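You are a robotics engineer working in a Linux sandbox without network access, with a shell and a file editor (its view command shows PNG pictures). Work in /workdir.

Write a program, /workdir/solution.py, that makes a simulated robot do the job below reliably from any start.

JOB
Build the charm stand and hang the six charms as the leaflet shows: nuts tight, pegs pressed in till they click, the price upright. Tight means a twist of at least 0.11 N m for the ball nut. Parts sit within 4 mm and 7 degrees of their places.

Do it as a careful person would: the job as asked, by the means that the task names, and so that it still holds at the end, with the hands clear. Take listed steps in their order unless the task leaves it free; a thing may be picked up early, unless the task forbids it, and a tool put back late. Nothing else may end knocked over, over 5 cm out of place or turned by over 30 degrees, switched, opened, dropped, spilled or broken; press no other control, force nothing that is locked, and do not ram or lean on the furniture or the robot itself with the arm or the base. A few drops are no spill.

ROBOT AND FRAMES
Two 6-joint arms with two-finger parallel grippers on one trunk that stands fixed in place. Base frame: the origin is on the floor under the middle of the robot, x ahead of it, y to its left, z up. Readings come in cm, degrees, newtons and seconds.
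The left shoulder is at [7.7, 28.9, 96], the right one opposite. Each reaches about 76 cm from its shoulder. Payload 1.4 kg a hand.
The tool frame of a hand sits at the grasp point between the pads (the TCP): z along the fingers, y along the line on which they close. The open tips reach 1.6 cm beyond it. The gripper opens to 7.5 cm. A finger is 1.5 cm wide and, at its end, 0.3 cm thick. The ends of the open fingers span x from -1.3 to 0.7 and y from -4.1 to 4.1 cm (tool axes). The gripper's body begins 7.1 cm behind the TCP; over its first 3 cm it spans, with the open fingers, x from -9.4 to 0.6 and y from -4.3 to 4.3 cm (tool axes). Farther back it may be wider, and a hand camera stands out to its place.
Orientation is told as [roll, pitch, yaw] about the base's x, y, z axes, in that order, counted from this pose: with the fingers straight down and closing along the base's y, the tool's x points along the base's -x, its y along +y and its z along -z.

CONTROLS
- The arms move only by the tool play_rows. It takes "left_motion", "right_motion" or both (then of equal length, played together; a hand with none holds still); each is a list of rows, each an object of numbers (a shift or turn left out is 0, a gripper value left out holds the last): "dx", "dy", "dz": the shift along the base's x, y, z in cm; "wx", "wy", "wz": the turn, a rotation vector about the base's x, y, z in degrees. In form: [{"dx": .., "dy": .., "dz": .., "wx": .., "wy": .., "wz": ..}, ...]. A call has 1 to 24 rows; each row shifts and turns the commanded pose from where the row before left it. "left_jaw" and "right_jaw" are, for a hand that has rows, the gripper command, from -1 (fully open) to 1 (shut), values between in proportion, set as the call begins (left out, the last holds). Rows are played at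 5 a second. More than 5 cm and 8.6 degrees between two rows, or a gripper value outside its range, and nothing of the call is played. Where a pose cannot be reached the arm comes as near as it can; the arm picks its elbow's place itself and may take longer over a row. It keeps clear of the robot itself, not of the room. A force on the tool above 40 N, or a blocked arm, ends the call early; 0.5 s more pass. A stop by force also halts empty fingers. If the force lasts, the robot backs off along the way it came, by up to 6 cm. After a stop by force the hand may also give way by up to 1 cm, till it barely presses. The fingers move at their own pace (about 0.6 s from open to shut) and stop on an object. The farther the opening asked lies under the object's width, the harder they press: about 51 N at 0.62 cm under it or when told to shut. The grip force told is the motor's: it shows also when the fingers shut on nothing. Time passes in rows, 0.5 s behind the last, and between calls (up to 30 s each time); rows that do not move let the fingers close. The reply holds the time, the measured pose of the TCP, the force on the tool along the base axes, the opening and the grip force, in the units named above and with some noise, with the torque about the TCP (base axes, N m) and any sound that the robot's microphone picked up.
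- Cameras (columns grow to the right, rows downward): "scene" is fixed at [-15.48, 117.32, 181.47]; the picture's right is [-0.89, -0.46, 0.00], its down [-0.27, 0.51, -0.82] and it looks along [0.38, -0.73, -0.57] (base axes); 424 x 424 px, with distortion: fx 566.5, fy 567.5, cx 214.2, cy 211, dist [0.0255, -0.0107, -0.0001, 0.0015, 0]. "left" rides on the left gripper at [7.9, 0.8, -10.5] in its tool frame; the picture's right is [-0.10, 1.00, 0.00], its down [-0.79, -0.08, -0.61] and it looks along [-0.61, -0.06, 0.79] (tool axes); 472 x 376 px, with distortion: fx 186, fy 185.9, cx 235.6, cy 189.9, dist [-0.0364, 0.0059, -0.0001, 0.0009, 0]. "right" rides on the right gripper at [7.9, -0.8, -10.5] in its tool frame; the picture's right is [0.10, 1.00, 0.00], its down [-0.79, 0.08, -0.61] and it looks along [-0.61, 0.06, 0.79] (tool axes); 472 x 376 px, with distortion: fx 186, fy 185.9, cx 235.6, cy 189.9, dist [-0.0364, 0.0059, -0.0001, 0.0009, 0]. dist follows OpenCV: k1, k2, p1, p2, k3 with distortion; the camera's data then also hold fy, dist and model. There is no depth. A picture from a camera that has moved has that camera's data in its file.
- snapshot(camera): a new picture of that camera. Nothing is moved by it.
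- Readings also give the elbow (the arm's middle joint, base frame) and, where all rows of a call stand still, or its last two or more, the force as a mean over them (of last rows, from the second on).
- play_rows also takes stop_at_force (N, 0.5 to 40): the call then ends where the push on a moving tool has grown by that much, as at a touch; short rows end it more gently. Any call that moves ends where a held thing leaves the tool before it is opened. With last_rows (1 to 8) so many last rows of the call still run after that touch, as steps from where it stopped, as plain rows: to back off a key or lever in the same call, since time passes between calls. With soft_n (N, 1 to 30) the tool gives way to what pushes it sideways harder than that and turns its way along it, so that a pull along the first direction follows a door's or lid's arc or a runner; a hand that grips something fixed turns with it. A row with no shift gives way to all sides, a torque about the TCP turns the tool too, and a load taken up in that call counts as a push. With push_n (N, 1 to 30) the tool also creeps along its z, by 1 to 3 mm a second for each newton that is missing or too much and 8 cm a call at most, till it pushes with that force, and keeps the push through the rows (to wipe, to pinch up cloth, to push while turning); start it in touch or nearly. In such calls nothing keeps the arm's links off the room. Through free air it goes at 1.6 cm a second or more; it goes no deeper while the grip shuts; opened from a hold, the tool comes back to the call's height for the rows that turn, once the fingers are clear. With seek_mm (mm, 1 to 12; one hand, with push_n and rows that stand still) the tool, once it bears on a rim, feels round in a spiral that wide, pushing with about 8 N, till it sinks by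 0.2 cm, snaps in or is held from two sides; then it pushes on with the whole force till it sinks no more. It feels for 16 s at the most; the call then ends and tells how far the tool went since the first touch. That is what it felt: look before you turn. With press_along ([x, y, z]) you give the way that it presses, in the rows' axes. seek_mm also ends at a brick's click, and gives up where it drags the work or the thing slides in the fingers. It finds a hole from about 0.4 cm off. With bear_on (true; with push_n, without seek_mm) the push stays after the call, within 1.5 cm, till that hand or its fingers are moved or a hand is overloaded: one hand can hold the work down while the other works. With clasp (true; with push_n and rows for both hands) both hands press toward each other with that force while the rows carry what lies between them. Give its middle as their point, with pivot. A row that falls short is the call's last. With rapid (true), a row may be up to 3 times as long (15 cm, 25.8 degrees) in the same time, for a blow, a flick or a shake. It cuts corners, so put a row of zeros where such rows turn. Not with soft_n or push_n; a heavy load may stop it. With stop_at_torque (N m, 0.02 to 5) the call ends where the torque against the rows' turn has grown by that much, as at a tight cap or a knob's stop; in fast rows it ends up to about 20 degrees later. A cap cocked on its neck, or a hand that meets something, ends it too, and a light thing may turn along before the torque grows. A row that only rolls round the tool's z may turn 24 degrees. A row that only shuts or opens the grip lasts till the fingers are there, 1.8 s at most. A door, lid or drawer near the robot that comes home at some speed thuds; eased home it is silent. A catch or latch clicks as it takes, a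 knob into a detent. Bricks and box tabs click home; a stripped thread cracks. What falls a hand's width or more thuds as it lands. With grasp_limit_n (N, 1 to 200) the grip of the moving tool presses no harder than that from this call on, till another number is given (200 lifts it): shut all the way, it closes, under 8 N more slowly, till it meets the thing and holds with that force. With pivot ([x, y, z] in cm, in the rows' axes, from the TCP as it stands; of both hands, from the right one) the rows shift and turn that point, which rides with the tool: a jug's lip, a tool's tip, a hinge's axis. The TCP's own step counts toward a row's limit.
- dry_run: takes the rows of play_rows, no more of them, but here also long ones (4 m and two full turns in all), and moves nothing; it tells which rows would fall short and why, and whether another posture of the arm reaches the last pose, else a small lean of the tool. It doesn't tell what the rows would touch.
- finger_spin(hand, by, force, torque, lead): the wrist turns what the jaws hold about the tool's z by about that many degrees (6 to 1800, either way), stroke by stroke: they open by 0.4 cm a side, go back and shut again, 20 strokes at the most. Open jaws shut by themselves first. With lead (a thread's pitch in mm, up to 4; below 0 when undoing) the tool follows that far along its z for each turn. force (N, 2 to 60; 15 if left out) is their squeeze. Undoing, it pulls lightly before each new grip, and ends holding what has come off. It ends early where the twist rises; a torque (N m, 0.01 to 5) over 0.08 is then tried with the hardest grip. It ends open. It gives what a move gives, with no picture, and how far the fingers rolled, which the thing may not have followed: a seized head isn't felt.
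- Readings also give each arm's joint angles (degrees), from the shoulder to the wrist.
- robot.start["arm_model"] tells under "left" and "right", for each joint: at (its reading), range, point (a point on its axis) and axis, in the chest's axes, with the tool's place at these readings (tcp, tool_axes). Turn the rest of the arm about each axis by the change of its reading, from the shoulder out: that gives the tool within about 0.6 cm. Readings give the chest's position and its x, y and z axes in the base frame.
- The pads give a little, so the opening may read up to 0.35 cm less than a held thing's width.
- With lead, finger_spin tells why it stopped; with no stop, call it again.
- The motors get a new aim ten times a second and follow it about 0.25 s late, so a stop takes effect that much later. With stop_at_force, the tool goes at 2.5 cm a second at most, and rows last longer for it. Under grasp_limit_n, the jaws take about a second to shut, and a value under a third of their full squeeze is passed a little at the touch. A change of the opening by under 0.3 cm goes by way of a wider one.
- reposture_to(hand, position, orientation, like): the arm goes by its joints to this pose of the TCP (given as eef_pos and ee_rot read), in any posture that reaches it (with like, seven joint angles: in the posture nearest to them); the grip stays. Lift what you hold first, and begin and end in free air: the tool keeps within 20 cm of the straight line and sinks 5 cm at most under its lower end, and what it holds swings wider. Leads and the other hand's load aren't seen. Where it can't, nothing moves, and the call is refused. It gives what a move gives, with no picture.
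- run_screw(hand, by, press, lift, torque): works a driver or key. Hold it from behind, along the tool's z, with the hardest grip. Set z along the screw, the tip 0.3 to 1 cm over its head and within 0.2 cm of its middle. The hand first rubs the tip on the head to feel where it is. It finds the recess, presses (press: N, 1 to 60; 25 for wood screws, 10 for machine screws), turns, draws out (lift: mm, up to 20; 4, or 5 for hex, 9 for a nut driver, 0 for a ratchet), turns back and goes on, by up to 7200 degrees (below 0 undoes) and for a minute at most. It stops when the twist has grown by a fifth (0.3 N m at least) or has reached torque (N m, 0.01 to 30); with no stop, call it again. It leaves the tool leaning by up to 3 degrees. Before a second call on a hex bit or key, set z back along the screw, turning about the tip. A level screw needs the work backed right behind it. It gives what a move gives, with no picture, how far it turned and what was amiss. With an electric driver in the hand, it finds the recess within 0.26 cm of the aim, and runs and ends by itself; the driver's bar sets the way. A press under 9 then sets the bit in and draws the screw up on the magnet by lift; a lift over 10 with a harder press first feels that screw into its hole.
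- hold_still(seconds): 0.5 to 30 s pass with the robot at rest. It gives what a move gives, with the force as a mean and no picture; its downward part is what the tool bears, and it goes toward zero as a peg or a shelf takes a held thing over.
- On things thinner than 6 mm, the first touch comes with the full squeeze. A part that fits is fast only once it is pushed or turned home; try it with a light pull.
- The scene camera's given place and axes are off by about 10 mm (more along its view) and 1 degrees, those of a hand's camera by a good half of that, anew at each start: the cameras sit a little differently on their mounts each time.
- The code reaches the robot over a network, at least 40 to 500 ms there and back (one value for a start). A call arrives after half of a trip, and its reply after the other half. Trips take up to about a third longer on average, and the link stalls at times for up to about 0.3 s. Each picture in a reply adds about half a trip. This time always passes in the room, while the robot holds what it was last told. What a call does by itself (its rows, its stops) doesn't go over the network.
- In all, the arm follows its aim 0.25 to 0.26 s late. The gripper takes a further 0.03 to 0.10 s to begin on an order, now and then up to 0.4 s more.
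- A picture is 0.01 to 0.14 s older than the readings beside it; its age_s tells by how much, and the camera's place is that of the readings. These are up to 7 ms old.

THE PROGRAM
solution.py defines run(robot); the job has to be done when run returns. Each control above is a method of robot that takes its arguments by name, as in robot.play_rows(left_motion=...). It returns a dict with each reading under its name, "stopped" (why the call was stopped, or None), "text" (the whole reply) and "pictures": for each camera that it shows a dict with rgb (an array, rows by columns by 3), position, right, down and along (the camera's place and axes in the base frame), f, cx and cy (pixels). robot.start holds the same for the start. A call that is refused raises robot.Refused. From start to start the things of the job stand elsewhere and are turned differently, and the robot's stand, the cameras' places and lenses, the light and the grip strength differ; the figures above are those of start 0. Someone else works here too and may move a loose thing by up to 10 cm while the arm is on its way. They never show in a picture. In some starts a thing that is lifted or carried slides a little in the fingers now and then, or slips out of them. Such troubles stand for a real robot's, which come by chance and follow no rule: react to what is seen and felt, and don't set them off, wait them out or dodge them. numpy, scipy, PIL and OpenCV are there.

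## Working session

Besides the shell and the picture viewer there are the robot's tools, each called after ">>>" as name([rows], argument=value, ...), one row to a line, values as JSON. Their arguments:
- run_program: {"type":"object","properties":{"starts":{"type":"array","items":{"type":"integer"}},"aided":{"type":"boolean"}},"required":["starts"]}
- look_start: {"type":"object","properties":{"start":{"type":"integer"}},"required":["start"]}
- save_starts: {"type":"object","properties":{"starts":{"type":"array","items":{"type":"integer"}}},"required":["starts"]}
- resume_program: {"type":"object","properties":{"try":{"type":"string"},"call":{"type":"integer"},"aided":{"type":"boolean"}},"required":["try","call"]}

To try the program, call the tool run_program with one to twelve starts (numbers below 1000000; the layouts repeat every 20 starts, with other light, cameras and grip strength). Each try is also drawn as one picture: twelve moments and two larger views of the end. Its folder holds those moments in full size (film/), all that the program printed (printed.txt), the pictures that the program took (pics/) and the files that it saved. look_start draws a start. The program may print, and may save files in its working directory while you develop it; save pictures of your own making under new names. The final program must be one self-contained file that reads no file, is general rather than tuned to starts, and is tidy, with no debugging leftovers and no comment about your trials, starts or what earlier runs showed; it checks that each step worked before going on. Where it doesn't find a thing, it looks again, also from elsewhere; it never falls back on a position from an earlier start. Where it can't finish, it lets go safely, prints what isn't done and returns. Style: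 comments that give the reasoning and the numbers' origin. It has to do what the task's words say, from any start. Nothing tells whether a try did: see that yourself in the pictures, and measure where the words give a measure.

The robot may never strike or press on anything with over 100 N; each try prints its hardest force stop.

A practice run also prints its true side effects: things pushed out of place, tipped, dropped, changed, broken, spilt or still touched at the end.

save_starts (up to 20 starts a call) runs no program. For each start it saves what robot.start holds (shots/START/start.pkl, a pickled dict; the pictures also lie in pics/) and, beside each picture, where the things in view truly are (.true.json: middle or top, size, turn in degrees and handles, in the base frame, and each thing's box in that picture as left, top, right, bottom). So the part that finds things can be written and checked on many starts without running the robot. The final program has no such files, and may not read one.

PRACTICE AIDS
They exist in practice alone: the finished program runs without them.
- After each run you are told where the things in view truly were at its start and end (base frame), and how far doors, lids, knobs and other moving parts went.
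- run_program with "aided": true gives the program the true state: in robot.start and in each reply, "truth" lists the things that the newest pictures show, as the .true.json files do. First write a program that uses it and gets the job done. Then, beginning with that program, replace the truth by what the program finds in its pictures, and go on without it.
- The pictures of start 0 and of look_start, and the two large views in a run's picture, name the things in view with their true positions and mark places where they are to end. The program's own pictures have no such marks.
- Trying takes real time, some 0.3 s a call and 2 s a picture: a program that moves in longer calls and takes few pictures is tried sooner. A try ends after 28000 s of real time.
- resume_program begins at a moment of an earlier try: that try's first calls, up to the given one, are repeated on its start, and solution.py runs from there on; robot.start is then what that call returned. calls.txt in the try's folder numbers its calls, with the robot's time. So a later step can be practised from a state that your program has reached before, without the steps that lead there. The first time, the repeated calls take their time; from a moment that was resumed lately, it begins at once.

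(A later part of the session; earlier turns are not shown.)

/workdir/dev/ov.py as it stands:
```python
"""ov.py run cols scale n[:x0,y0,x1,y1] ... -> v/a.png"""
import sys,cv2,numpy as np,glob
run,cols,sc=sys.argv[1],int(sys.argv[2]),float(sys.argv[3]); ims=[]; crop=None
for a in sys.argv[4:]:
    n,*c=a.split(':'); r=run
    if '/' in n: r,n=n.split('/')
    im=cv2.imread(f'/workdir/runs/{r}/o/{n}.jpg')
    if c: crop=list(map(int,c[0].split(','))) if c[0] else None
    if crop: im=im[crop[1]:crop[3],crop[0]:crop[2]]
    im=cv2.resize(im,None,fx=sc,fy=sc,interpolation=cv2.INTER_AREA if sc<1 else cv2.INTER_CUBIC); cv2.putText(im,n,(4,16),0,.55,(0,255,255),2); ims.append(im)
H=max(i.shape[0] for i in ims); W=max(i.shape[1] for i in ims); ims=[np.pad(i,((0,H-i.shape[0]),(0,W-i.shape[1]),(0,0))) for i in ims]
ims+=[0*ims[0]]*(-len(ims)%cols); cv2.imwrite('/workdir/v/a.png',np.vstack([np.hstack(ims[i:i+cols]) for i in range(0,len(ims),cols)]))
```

```bash
cd /workdir; cat runs/028_start2/log.txt | grep -v "stops so far: [0-9]*$" | cut -c1-220
```

```text
[195|293] LOOK 74 left peg2:0.44/16
[196|293] LOOK 75 right peg2:0.06/47
[196|293] released [ 0.3   0.01 -0.03] [(58.0, -2.2, 89.1, -97.0, 98)] [(61.6, -4.8, 89.5, -91.0, 90)] [(59.3, -4.7, 74.9, -91.0, 0)] [(61.7, 9.5, 82.9, -91.0, 0)] 3.43 0.1
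[196|293] [(90, np.float64(16.80610128705228), np.float64(-0.2786936179610038)), (-90, np.float64(-3.240149669688577), np.float64(0.5992564542651215))]
[198|299] LOOK 76 left peg2:0.08/24
[199|299] LOOK 77 right price:0.58/12 peg2:0.04/49
[201|301] LOOK 78 left peg2:0.00/22
[202|301] LOOK 79 right price:0.29/7 peg2:0.10/42
[202|301] CHECKPOINT above call 202
[204|304]    surprise plinth 6.96 12.49 13.92
[204|304] LOOK 80 left peg2:0.57/44
[205|304] LOOK 81 right header:0.48/27 pegrack:0.57/7 peg2:0.00/45
[205|304] astride [ 0.35 -0.01 -0.07] [] [(63.0, -4.7, 89.5, -93.0, 87)] [(59.9, -4.5, 74.9, -93.0, 0)] [(63.2, 9.6, 82.9, -93.0, 3)] 7.46 0.1
[205|304] [-2.25 -0.36 -3.74]
[208|313] LOOK 82 right peg2:0.00/15
[208|313] F 3 [ 0.35 -0.02 -0.07] [] [(62.4, -4.5, 89.5, -93.0, 90)] [(60.1, -4.5, 74.9, -93.0, 0)] [(63.2, 9.6, 82.9, -93.0, 0)] 0.0 11.4
[211|316] LOOK 83 right peg2:0.00/11
[211|316] F 6 [ 0.33 -0.02 -0.08] [] [(62.4, -4.5, 89.5, -93.0, 90)] [(60.1, -4.5, 74.9, -93.0, 0)] [(63.2, 9.6, 82.9, -93.0, 0)] 0.0 11.6
[214|319] LOOK 84 right peg2:0.00/7
[214|319] F 9 [ 0.32 -0.02 -0.08] [] [(62.4, -4.5, 89.5, -93.0, 90)] [(60.1, -4.5, 74.9, -93.0, 0)] [(63.2, 9.6, 82.9, -93.0, 0)] 0.0 11.3
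[217|322] LOOK 85 right peg2:0.00/7
[217|322] F 12 [ 0.32 -0.02 -0.08] [] [(62.4, -4.5, 89.5, -93.0, 90)] [(60.1, -4.5, 74.9, -93.0, 0)] [(63.2, 9.6, 82.9, -93.0, 0)] 0.0 11.3
[220|324] LOOK 86 right peg2:0.00/7
[220|324] F 16 [ 0.32 -0.02 -0.08] [] [(62.4, -4.5, 89.5, -93.0, 90)] [(60.1, -4.5, 74.9, -93.0, 0)] [(63.2, 9.6, 82.9, -93.0, 0)] 0.0 11.5
[223|327] LOOK 87 right peg2:0.00/7
[223|327] F 22 [ 0.32 -0.02 -0.08] [] [(62.4, -4.5, 89.5, -93.0, 90)] [(60.1, -4.5, 74.9, -93.0, 0)] [(63.2, 9.6, 82.9, -93.0, 0)] 0.0 11.4
[226|330] LOOK 88 right peg2:0.00/7
[226|330] F 30 [ 0.31 -0.02 -0.08] [] [(62.4, -4.5, 89.5, -93.0, 90)] [(60.1, -4.5, 74.9, -93.0, 0)] [(63.2, 9.6, 82.9, -93.0, 0)] 0.0 11.5
[229|333] LOOK 89 right peg2:0.00/8
[229|333] F 45 [ 0.24 -0.02 -0.08] [] [(62.4, -4.5, 89.5, -93.0, 90)] [(60.1, -4.5, 74.9, -93.0, 0)] [(63.2, 9.6, 82.9, -93.0, 0)] 0.0 12.0
[232|337]    surprise plinth 12.03 16.51 5.68
[232|337] LOOK 90 left peg2:0.00/39 cloud:0.57/7
[233|337] LOOK 91 right peg2:0.00/46
[233|337] end [ 0.25 -0.02 -0.08] [] [(62.8, -4.5, 89.5, -94.0, 90)] [(60.5, -4.4, 74.9, -94.0, 0)] [(63.9, 9.7, 82.9, -94.0, 0)] 7.49 0.0
```

```bash
cd /workdir; python3 dev/ov.py 028_start2 3 0.5 74 75 78 79 80 81
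```

```text
(no output)
```

View /workdir/v/a.png

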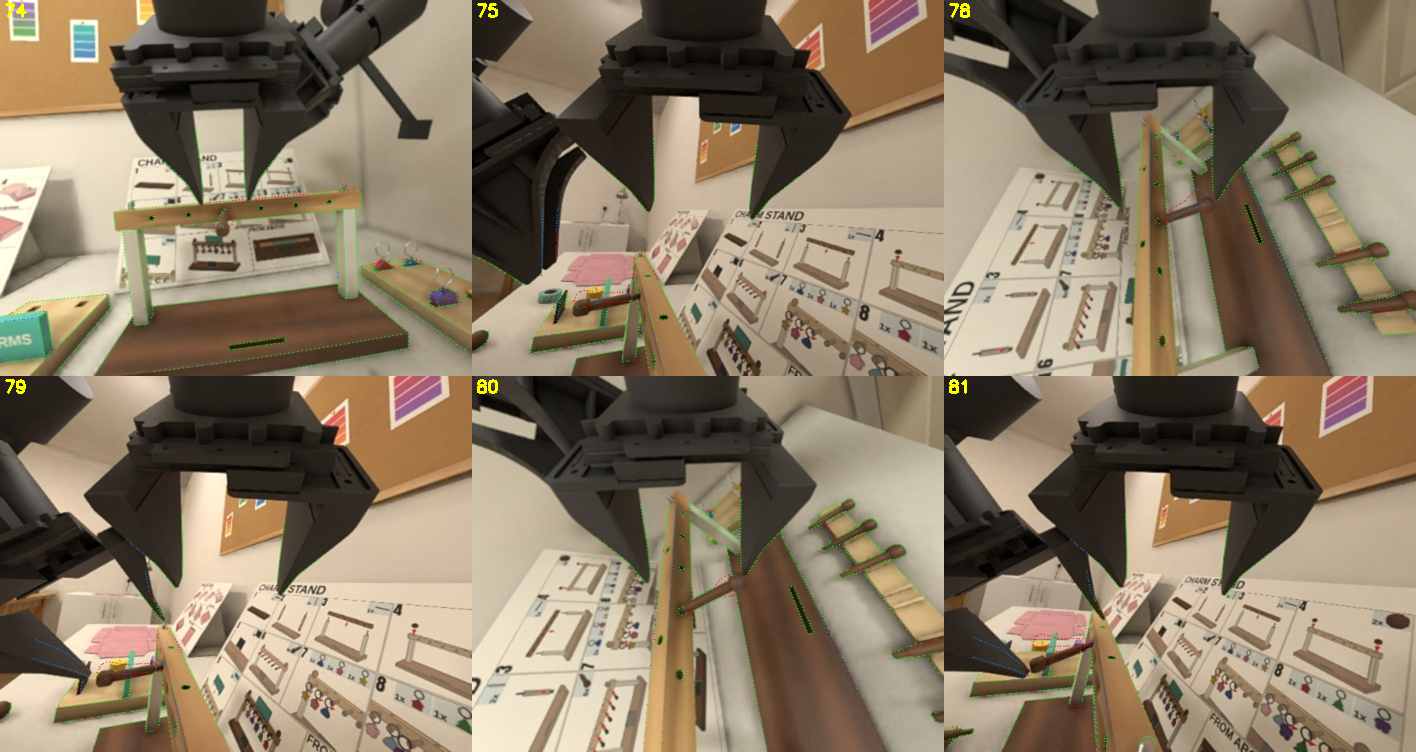

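```bash
cd /workdir; ls; wc -l src/*.py; cat src/10_geometry.py src/20_shapes.py src/30_parts.py
```

```text
dev
pics
runs
shots
solution.py
src
start0
v
  158 src/10_geometry.py
  142 src/20_shapes.py
  140 src/30_parts.py
  481 src/40_vision.py
   81 src/45_finding.py
  218 src/50_arms.py
  128 src/55_routes.py
  149 src/60_grips.py
   99 src/65_looking.py
   82 src/70_handling.py
  185 src/75_fitting.py
   35 src/80_nuts.py
 1898 total
import itertools
import math
from collections import namedtuple

import cv2
import numpy as np
from scipy.optimize import linear_sum_assignment
from scipy.sparse.csgraph import dijkstra
from scipy.spatial import ConvexHull
from scipy.spatial.transform import Rotation

cv2.setNumThreads(1)

# ---------------------------------------------------------------- geometry
# Lengths are cm and angles degrees. A pose is a 4 x 4 matrix.

X, Y, Z = np.eye(3)
DOWN = np.diag([-1.0, 1.0, -1.0])  # the tool's axes at roll = pitch = yaw = 0
HANDS = ("left", "right")
SIDE = {"left": 1, "right": -1}
OTHER = {"left": "right", "right": "left"}
TABLE = 74.0  # height of the table top, triangulated with the hand cameras


def norm(v):
    return float(np.linalg.norm(v))


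def unit(v):
    v = np.asarray(v, float)
    return v / np.maximum(np.linalg.norm(v, axis=-1, keepdims=True), 1e-12)


def rot(v):
    """The turn that a rotation vector stands for."""
    return cv2.Rodrigues(np.radians(np.asarray(v, float)))[0]


def rotvec(R):
    return Rotation.from_matrix(R[:3, :3]).as_rotvec(degrees=True)


def pose(p=(0, 0, 0), R=None):
    T = np.eye(4)
    T[:3, 3] = p
    if R is not None:
        T[:3, :3] = R
    return T


def inv(T):
    return pose(-T[:3, :3].T @ T[:3, 3], T[:3, :3].T)


def apply(T, P):
    return np.asarray(P, float) @ T[:3, :3].T + T[:3, 3]


def shifted(T, d):
    return pose(T[:3, 3] + d, T[:3, :3])


def turned(T, w, about):
    """T turned by the rotation vector w round a point."""
    R = rot(w)
    return pose(R @ (T[:3, 3] - about) + about, R @ T[:3, :3])


def between(A, B, s):
    """The pose at the share s of the straight way from A to B."""
    w = rotvec(B[:3, :3] @ A[:3, :3].T)
    return pose(A[:3, 3] + s * (B[:3, 3] - A[:3, 3]), rot(s * w) @ A[:3, :3])


def gap(A, B):
    """Distance and angle between two poses."""
    return norm(A[:3, 3] - B[:3, 3]), norm(rotvec(A[:3, :3] @ B[:3, :3].T))


def heading(T):
    return math.degrees(math.atan2(T[1, 0] - T[0, 1], T[0, 0] + T[1, 1]))


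def wrap(angle, period=360.0):
    return (angle + period / 2) % period - period / 2


def flat(x, y, yaw, z=TABLE):
    return pose([x, y, z], rot([0, 0, yaw]))


def tool(p, yaw=0.0, lean=0.0, roll=0.0):
    """A tool pose whose fingers lean from straight down towards the heading yaw."""
    return pose(p, rot([0, 0, yaw]) @ rot([0, -lean, 0]) @ DOWN @ rot([0, 0, roll]))


# ---------------------------------------------------------------- kinematics
# Link lengths and ranges are those of robot.start["arm_model"]. Its third joint
# is a dummy and is left out, so a posture has six angles.

UPPER, FORE, BEND = 26.4, 25.224, 13.76  # the elbow is straight at a reading of BEND
WRIST, HAND, CRANK = 7.4, 16.63, 4.4     # the TCP lies CRANK beside the roll axis
# The ranges that are used: the shoulder leans back only so far that the elbow stays over
# the robot's own stand, and the elbow stays short of straight.
JOINT_MIN = np.array([-85.0, -35, BEND + 8, -86, 6, -116])
JOINT_MAX = np.array([100.0, 116, 165, 86, 174, 116])


def arm_base(hand):
    return np.array([6.0, 30.0 * SIDE[hand], 96.0])


def posture(hand, T):
    """Joint angles for a tool pose, or for each of an array of them. Beyond reach the elbow is straight."""
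    s = SIDE[hand]
    x, y, z, p = (np.moveaxis(T[..., :3, i], -1, 0) for i in range(4))
    w = ((p - HAND * z - CRANK * x).T - arm_base(hand)).T
    az = np.arctan2(w[1], w[0])
    ca, sa = np.cos(az), np.sin(az)
    lean = np.arctan2(z[0] * ca + z[1] * sa, -z[2])
    side = np.arcsin(np.clip(z[1] * ca - z[0] * sa, -1, 1))
    r = np.hypot(w[0], w[1]) - 2.0 - WRIST * np.sin(lean)
    h = w[2] + WRIST * np.cos(lean)
    elbow = np.arccos(np.clip((r * r + h * h - UPPER ** 2 - FORE ** 2) / (2 * UPPER * FORE), -1, 1))
    shoulder = np.arctan2(r, h) - np.arctan2(FORE * np.sin(elbow), UPPER + FORE * np.cos(elbow))
    axis5 = np.array([np.cos(lean) * ca, np.cos(lean) * sa, np.sin(lean)])
    roll = np.arctan2((y * axis5).sum(0), -(x * axis5).sum(0))
    q = np.degrees(np.stack([-s * az, shoulder, elbow, -lean - shoulder - elbow, s * side, -s * roll], -1))
    return q + [0, 0, BEND, 180 - BEND, 90, 0]


def leeway(q):
    """How far a posture, or each of many, is from the nearest end of a joint's range."""
    return np.minimum(q - JOINT_MIN, JOINT_MAX - q).min(-1)


def chain(hand, q):
    """The tool's pose at a posture, and a point and the direction of each joint's axis."""
    s = SIDE[hand]
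    lean = 180 - q[1] - q[2] - q[3]
    a, b = math.radians(q[1]), math.radians(q[1] + q[2] - BEND)
    swing = rot([0, 0, -s * q[0]])
    out, across = swing[:, 0], swing[:, 1]
    leaned = swing @ rot([0, -lean, 0])
    R = leaned @ rot([s * (q[4] - 90), 0, 0]) @ DOWN @ rot([0, 0, -s * q[5]])
    shoulder = arm_base(hand) + 2.0 * out
    elbow = shoulder + UPPER * (math.sin(a) * out + math.cos(a) * Z)
    wrist = elbow + FORE * (math.sin(b) * out + math.cos(b) * Z)
    cross = wrist - WRIST * leaned[:, 2]
    T = pose(cross + HAND * R[:, 2] + CRANK * R[:, 0], R)
    points = np.array([arm_base(hand), shoulder, elbow, wrist, cross, cross])
    return T, points, np.array([-s * Z, across, across, across, s * leaned[:, 0], -s * R[:, 2]])


def jacobian(hand, q):
    """Shift (cm) and turn (degrees) of the tool, in base axes, per degree of each joint."""
    T, points, axes = chain(hand, q)
    return np.vstack([np.radians(np.cross(axes, T[:3, 3] - points)).T, axes.T])
# ---------------------------------------------------------------- shapes

OUTLINE, CREASE, HOLE = 0, 1, 2  # kinds of edge


class Shape:
    """A part as its edges, for the pictures, and as convex solids, for hiding and collisions."""

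    def __init__(self):
        self.sharp = np.zeros((0, 16))  # point, tangent, two face normals, length, material, hole?, crease?
        self.lathes = []
        self.solids = []
        self.skin = np.zeros((0, 3))    # points all over the surface
        self.corners = np.zeros((0, 3))

    def line(self, P, D, n1, n2, length, material, hole=False, crease=True):
        columns = [np.broadcast_to(v, P.shape) for v in (P, D, n1, n2)]
        extra = np.broadcast_to([length, material, hole, crease], (len(P), 4))
        self.sharp = np.vstack([self.sharp, np.hstack(columns + [extra])])

    def straight(self, a, b, n1, n2, material, hole=False, crease=True):
        n = int(np.clip(norm(b - a) / 0.12, 2, 70))
        s = (np.arange(n)[:, None] + 1.0) / (n + 1)
        self.line(a + s * (b - a), unit(b - a), n1, n2, norm(b - a) / n, material, hole, crease)

    def solid(self, corners, opaque=True, spacing=0.7):
        corners = np.asarray(corners, float)
        hull = ConvexHull(corners)
        middle = (corners.min(0) + corners.max(0)) / 2
        radius = np.linalg.norm(corners - middle, axis=1).max()
        self.solids.append((np.unique(hull.equations.round(4), axis=0), middle, radius, opaque))
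        self.corners = np.vstack([self.corners, corners[hull.vertices]])
        points = [corners]
        for a, b, c in corners[hull.simplices]:
            n = math.ceil(max(norm(a - b), norm(b - c), norm(c - a)) / spacing)
            i, j = np.nonzero(np.add.outer(np.arange(n + 1), np.arange(n + 1)) <= n)
            points.append(a + np.outer(i / n, b - a) + np.outer(j / n, c - a))
        points = np.vstack(points)
        first = np.unique(np.round(points / spacing), axis=0, return_index=True)[1]
        self.skin = np.vstack([self.skin, points[np.union1d(first, hull.vertices)]])
        return self

    def prism(self, outline, x0, x1, material, opaque=True):
        """An outline of (y, z) points, anticlockwise, drawn out along x."""
        pts = np.array([[0.0, y, z] for y, z in outline])
        normals = unit(np.cross(np.roll(pts, -1, 0) - pts, X))
        for a, b, n, before in zip(pts, np.roll(pts, -1, 0), normals, np.roll(normals, 1, 0)):
            self.straight(a + x0 * X, b + x0 * X, n, -X, material)
            self.straight(a + x1 * X, b + x1 * X, n, X, material)
            if np.cross(before, n)[0] > 0:
                self.straight(a + x0 * X, a + x1 * X, before, n, material, crease=before @ n < 0.5)
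        return self.solid(np.vstack([pts + x0 * X, pts + x1 * X]), opaque)

    def box(self, lo, hi, material):
        corners = [(lo[1], lo[2]), (hi[1], lo[2]), (hi[1], hi[2]), (lo[1], hi[2])]
        return self.prism(corners, lo[0], hi[0], material)

    def slot(self, middle, dx, dy, material):
        """A rectangular opening in a top face."""
        m, a, b = np.asarray(middle, float), X * dx / 2, Y * dy / 2
        for out, along in ((a, b), (-a, b), (b, a), (-b, a)):
            self.straight(m + out - along, m + out + along, Z, unit(out), material, hole=True)
        return self

    def bore(self, middle, normal, radius, material):
        """A round opening in a face."""
        out, along = circle(normal, 20)
        self.line(np.asarray(middle) + radius * out, along, normal, out, math.pi * radius / 10, material, hole=True)
        return self

    def lathe(self, origin, axis, profile, material, ends=(True, True)):
        """A convex turned piece; the profile is (height, radius) points along the axis.

        An end that is False joins another piece and has no rim of its own."""
        origin, profile = np.asarray(origin, float), np.asarray(profile, float)
        out, along = circle(axis, 28)
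        steps = np.diff(profile, axis=0)
        slopes = np.vstack([[-1, 0], unit(steps[:, ::-1] * [-1, 1]), [1, 0]])
        rims = [ends[0]] + [True] * (len(profile) - 2) + [ends[1]]
        for (h, r), a, b, rim in zip(profile, slopes, slopes[1:], rims):
            if rim:
                self.line(origin + h * axis + r * out, along, a[0] * axis + a[1] * out, b[0] * axis + b[1] * out,
                          math.pi * r / 14, material, crease=False)
        rows = []
        for start, step, slope in zip(profile, steps, slopes[1:]):
            n = max(1, round(norm(step) / 0.12))
            rows += [[*(start + step * (i + 0.5) / n), *slope, norm(step) / n] for i in range(n)]
        self.lathes.append((origin, axis, np.array(rows), material))
        return self.solid(np.vstack([origin + h * axis + r * circle(axis, 8)[0] for h, r in profile]))

    def edges(self, eye):
        """Rows of point, tangent, outward direction, length, material and kind, as seen from eye."""
        S = self.sharp
        view = unit(eye - S[:, :3])
        a, b = (S[:, 6:9] * view).sum(1), (S[:, 9:12] * view).sum(1)
        hole = S[:, 14] > 0
        outline = ~hole & (a * b < 0)
        crease = ~hole & (np.minimum(a, b) > 0.15) & (S[:, 15] > 0)
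        keep = outline | crease | (hole & (a > 0.15))
        out = np.where(outline[:, None], S[:, 6:9] * np.abs(b)[:, None] + S[:, 9:12] * np.abs(a)[:, None],
                       S[:, 9:12] - S[:, 6:9] * crease[:, None])
        kind = np.where(hole, HOLE, np.where(outline, OUTLINE, CREASE))
        found = [np.column_stack([S[:, :6], unit(out), S[:, 12:14], kind])[keep]]
        for origin, axis, rows, material in self.lathes:
            height = (eye - origin) @ axis
            u = eye - origin - height * axis
            h, r, nh, nr, length = rows.T
            cos = (nr * r - nh * (height - h)) / np.maximum(nr * norm(u), 1e-9)
            seen = np.abs(cos) < 0.98
            u = unit(u)
            v = np.cross(axis, u)
            h, r, nh, nr, length, cos = (c[seen, None] for c in (h, r, nh, nr, length, cos))
            for sign in (1, -1):
                radial = cos * u + sign * np.sqrt(1 - cos ** 2) * v
                found.append(np.hstack([origin + h * axis + r * radial, nr * axis - nh * radial,
                                        nh * axis + nr * radial, length, 0 * h + material, 0 * h + OUTLINE]))
        return np.vstack(found)


def circle(axis, n):
    """n directions round an axis, and the tangents there."""
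    u = unit(np.cross(axis, Y if abs(axis[1]) < 0.9 else X))
    v = np.cross(axis, u)
    t = np.arange(n)[:, None] * 2 * math.pi / n
    return np.cos(t) * u + np.sin(t) * v, np.cos(t) * v - np.sin(t) * u


def cuboid(lo, hi):
    return np.array(list(itertools.product(*zip(lo, hi))), float)


def blocked(eye, P, planes, grow):
    """Which of the sight lines from eye to the points P pass through a convex solid."""
    way = P - eye
    slope = way @ planes[:, :3].T
    depth = planes[:, :3] @ eye + planes[:, 3] - grow
    t = -depth / np.where(np.abs(slope) < 1e-9, 1e-9, slope)
    enter = np.where(slope <= -1e-9, t, 0.0).max(1)
    leave = np.where(slope > -1e-9, t, np.inf).min(1)
    return np.maximum(enter, 0) < np.minimum(leave, 1 - 0.1 / np.linalg.norm(way, axis=1))


# ---------------------------------------------------------------- the kit
# The sizes come from fitting these shapes to close pictures of the parts. A part's x
# points to the back of the stand, its y to the left as seen from the front, its z up.

# A material's colour is (log R/G, log G/B) relative to the table's, how far that may stray
# along and across its hue, and the range of its lightness (log G) relative to the table's.
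COLOURS = {
    "walnut": (0.26, 0.20, 0.13, 0.055, -1.9, -0.40),
    "oak": (0.18, 0.27, 0.11, 0.040, -1.6, 0.25),
    "birch": (0.125, 0.225, 0.10, 0.040, -1.3, 0.25),
    "teal": (-0.52, 0.07, 0.25, 0.090, -1.2, 0.30),
    "star": (0.21, 0.95, 0.48, 0.110, -1.3, 0.30),
    "flower": (0.44, -0.08, 0.20, 0.085, -1.5, 0.10),
    "cloud": (-0.28, -0.35, 0.27, 0.110, -1.7, 0.10),
    "butterfly": (0.31, -0.36, 0.24, 0.110, -2.0, -0.20),
    "tree": (-0.28, 0.56, 0.30, 0.120, -1.5, 0.10),
    "house": (0.78, 0.21, 0.32, 0.090, -2.0, -0.30),
    "black": (0.03, 0.04, 0.20, 0.130, -4.0, -0.90),
    "white": (0.03, 0.05, 0.14, 0.070, -3.0, 0.60),
    "steel": (0.01, 0.01, 0.16, 0.090, -3.0, 0.60),
}
M = {name: i for i, name in enumerate(COLOURS)}
PALETTE = np.array(list(COLOURS.values()), np.float32)
CHARMS = ("star", "flower", "cloud", "butterfly", "tree", "house")  # the leaflet's order, from the left

PLINTH_TOP, POST_X, POST_Y, SLOT_X, SLOT_DEPTH = 1.8, 2.2, 14.2, -3.43, 1.1
TENON, POST, STUD = 1.6, 12.5, 3.3            # lengths of a post's three pieces
RAIL_HEIGHT, PEG_PITCH, PEG_Z, DOWEL_Y = 2.4, 4.6, 1.3, 4.6
PIN, PEG_END = 1.15, -4.85                    # a peg's ends, from its shoulder
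DOWEL, HEADER_HEIGHT, RING = 1.5, 4.5, 1.4    # RING is the outer radius of a charm's ring
RING_HEIGHT = {"star": 5.6, "flower": 5.6, "cloud": 4.8, "butterfly": 5.5, "tree": 5.5, "house": 5.5}
CHARM_SLOTS = [(x, y) for x in (-9.0, 0.0, 9.0) for y in (2.8, -2.8)]
WEIGHT = {"post": 0.45, "rail": 0.9, "header": 0.35, "price": 0.1}  # newtons, from the arm's sag


def kind_of(name):
    return "charm" if name in CHARMS else name.split()[0]


def peg_y(i):
    return (2.5 - i) * PEG_PITCH


def lobes(circles, middle):
    """The outline of overlapping (y, z, radius) circles, all round a point within them."""
    t = np.radians(np.arange(0, 360, 10))
    rays = np.column_stack([np.cos(t), np.sin(t)])
    c = np.array(circles)
    along = rays @ (c[:, :2] - middle).T
    square = along ** 2 - ((c[:, :2] - middle) ** 2).sum(1) + c[:, 2] ** 2
    return middle + rays * np.where(square > 0, along + np.sqrt(np.abs(square)), 0).max(1)[:, None]


def mirrored(half):
    """A whole outline from its side with y > 0, given from the bottom to the apex."""
    return half + [(-y, z) for y, z in half[-2::-1]]


def charm_outlines():
    fifths = np.radians(np.arange(90, 450, 36))
    star = [(r * math.cos(t), -3.48 + r * math.sin(t)) for t, r in zip(fifths, itertools.cycle((1.68, 0.75)))]
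    petals = [(1.05 * math.cos(t), -3.45 + 1.05 * math.sin(t), 0.6) for t in fifths[::2]]
    wings = [(s * y, z, r) for s in (1, -1) for y, z, r in ((0.78, -2.7, 0.82), (0.65, -4.15, 0.65))]
    puffs = [(0.9, -3.4, 0.7), (-0.9, -3.4, 0.7), (0, -2.7, 0.9), (0, -3.4, 0.7)]
    return {"star": star,
            "flower": lobes(petals + [(0, -3.45, 0.9)], np.array([0, -3.45])),
            "cloud": lobes(puffs, np.array([0, -3.2])),
            "butterfly": lobes(wings + [(0, -3.3, 0.8)], np.array([0, -3.3])),
            "tree": mirrored([(1.6, -4.8), (0.75, -3.6), (1.2, -3.6), (0, -1.8)]),
            "house": mirrored([(1.25, -4.8), (1.25, -3.4), (1.6, -3.4), (0, -1.8)])}


def kit_shapes():
    walnut, oak, birch = M["walnut"], M["oak"], M["birch"]
    origin = np.zeros(3)
    plinth = Shape().box((-5, -16.2, 0), (5, 16.2, PLINTH_TOP), walnut).slot((SLOT_X, 0, PLINTH_TOP), 0.6, 6.13, walnut)
    rail = Shape().box((-0.9, -16, 0), (0.9, 16, RAIL_HEIGHT), oak)
    header = Shape().box((-0.5, -6.2, 0), (0.5, 6.2, HEADER_HEIGHT), M["teal"])
    for s in (1, -1):
        plinth.slot((POST_X, s * POST_Y, PLINTH_TOP), 1.23, 1.23, walnut)
        rail.bore((0, s * POST_Y, RAIL_HEIGHT), Z, 0.32, oak).bore((0, s * DOWEL_Y, RAIL_HEIGHT), Z, 0.31, oak)
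        header.lathe((0, s * DOWEL_Y, 0), Z, [(-DOWEL, 0.28), (0, 0.28)], walnut, (True, False))
    for i in range(6):
        rail.bore((-0.9, peg_y(i), PEG_Z), -X, 0.3, oak)
    post = Shape().box((-0.9, -0.9, 0), (0.9, 0.9, POST), M["white"]).box((-0.57, -0.57, -TENON), (0.57, 0.57, 0), oak)
    post.lathe(origin, Z, [(POST, 0.28), (POST + STUD, 0.28)], M["steel"], (False, True))
    peg = Shape().lathe(origin, X, [(0, 0.26), (PIN - 0.1, 0.26), (PIN, 0.2)], walnut, (False, True))
    peg.lathe(origin, X, [(-3.0, 0.4), (0, 0.4)], walnut, (False, True))
    peg.lathe(origin, X, [(PEG_END, 0.47), (-4.5, 0.7), (-4.1, 0.7), (-3.0, 0.4)], walnut, (True, False))
    ball = [(1.1 + 1.3 * math.sin(a), 1.3 * math.cos(a)) for a in np.radians(np.linspace(-57.8, 67.4, 8))]
    charm_rack = Shape().box((-11, -5.5, 0), (11, 5.5, 2.0), birch)
    for x, y in CHARM_SLOTS:
        charm_rack.slot((x, y, 2.0), 1.0, 3.5, birch)
    shapes = {"plinth": plinth, "rail": rail, "header": header, "post": post, "peg": peg, "charm rack": charm_rack,
              "nut": Shape().lathe(origin, Z, ball, walnut),
              "price": Shape().box((-0.25, -3, 0), (0.25, 3, 4.8), M["black"]),
              "kit rack": Shape().box((-2, -6.4, 0), (18.5, 6.4, 2.4), birch),
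              "peg rack": Shape().box((-1.23, -12.5, 0), (1.23, 12.5, 1.35), birch)}
    hoop = circle(X, 10)[0] * RING
    for name, outline in charm_outlines().items():
        shapes[name] = Shape().prism(outline, -0.4, 0.4, M[name], opaque=False)
        shapes[name].solid(cuboid((-0.4, -0.6, -4.0), (0.4, 0.6, -2.9)))
        shapes[name].solid(np.vstack([hoop - 0.12 * X, hoop + 0.12 * X]), opaque=False)
    return shapes


# What each rack holds, and where. The charms' slots are told apart by colour.
RACKS = {"kit rack": {"price": (0, 0, 1.3), "header": (8, 0, 2.4), "post 0": (16.5, 3.5, 2.4), "post 1": (16.5, -3.5, 2.4)},
         "peg rack": {f"peg {i}": (2.19, (2.5 - i) * 4.2, 1.86) for i in range(6)}}

# A finger's two edges that stand out against the room in its own camera's picture, from
# the tip back, with y counted outward from the pad.
FINGER_OUTER = [(0.67, 0.12, 1.67), (0.67, 0.43, 0.01), (0.73, 0.67, -1.49), (0.74, 1.63, -3.79)]
FINGER_INNER = [(-0.33, 0.02, 1.78), (-1.79, 0.0, 0.13), (-4.1, 0.16, -2.49)]


def finger_shape(s):
    """The finger on the side s of the tool's y: a triangular plate that thins towards its tip."""
    def layers(*rows):
        return [(x, s * y, z) for z, back, inner, outer in rows for x in (back, 0.7) for y in (inner, outer)]

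    shape = Shape().solid(layers((1.7, -0.4, 0, 0.2), (-1.5, -3.25, 0.05, 0.75)), spacing=0.45)
    shape.solid(layers((-1.5, -3.25, 0.05, 0.75), (-3, -4.9, 0.15, 1.4)))
    shape.solid(layers((-3, -4.9, 0.15, 1.4), (-4.5, -9.4, 0.2, 2.3), (-6, -9.4, 0.2, 2.6)), spacing=1.0)
    for edge, out in ((FINGER_OUTER, s * Y), (FINGER_INNER, -s * Y)):
        points = np.array(edge) * [1, s, 1]
            shape.straight(a, b, out + 3 * X - 3 * Z, out - 3 * X + 3 * Z, M["black"])
    return shape


def palm_shape():
    """The gripper's slides and motor, and the hand camera on its stalk."""
    ring = circle(Z, 10)[0] * 3.0 - CRANK * X
    shape = Shape().solid(cuboid((-9.4, -4.6, -8.3), (0.6, 4.6, -5.8)), spacing=1.1)
    shape.solid(np.vstack([ring - 8.3 * Z, ring - 20 * Z]), spacing=1.4)
    shape.solid(cuboid((6.8, -2.0, -12.6), (9.6, 2.0, -9.7)), opaque=False, spacing=1.1)
    return shape.solid(cuboid((-1.5, -1, -11.6), (6.8, 1, -10.6)), opaque=False, spacing=1.1)
```

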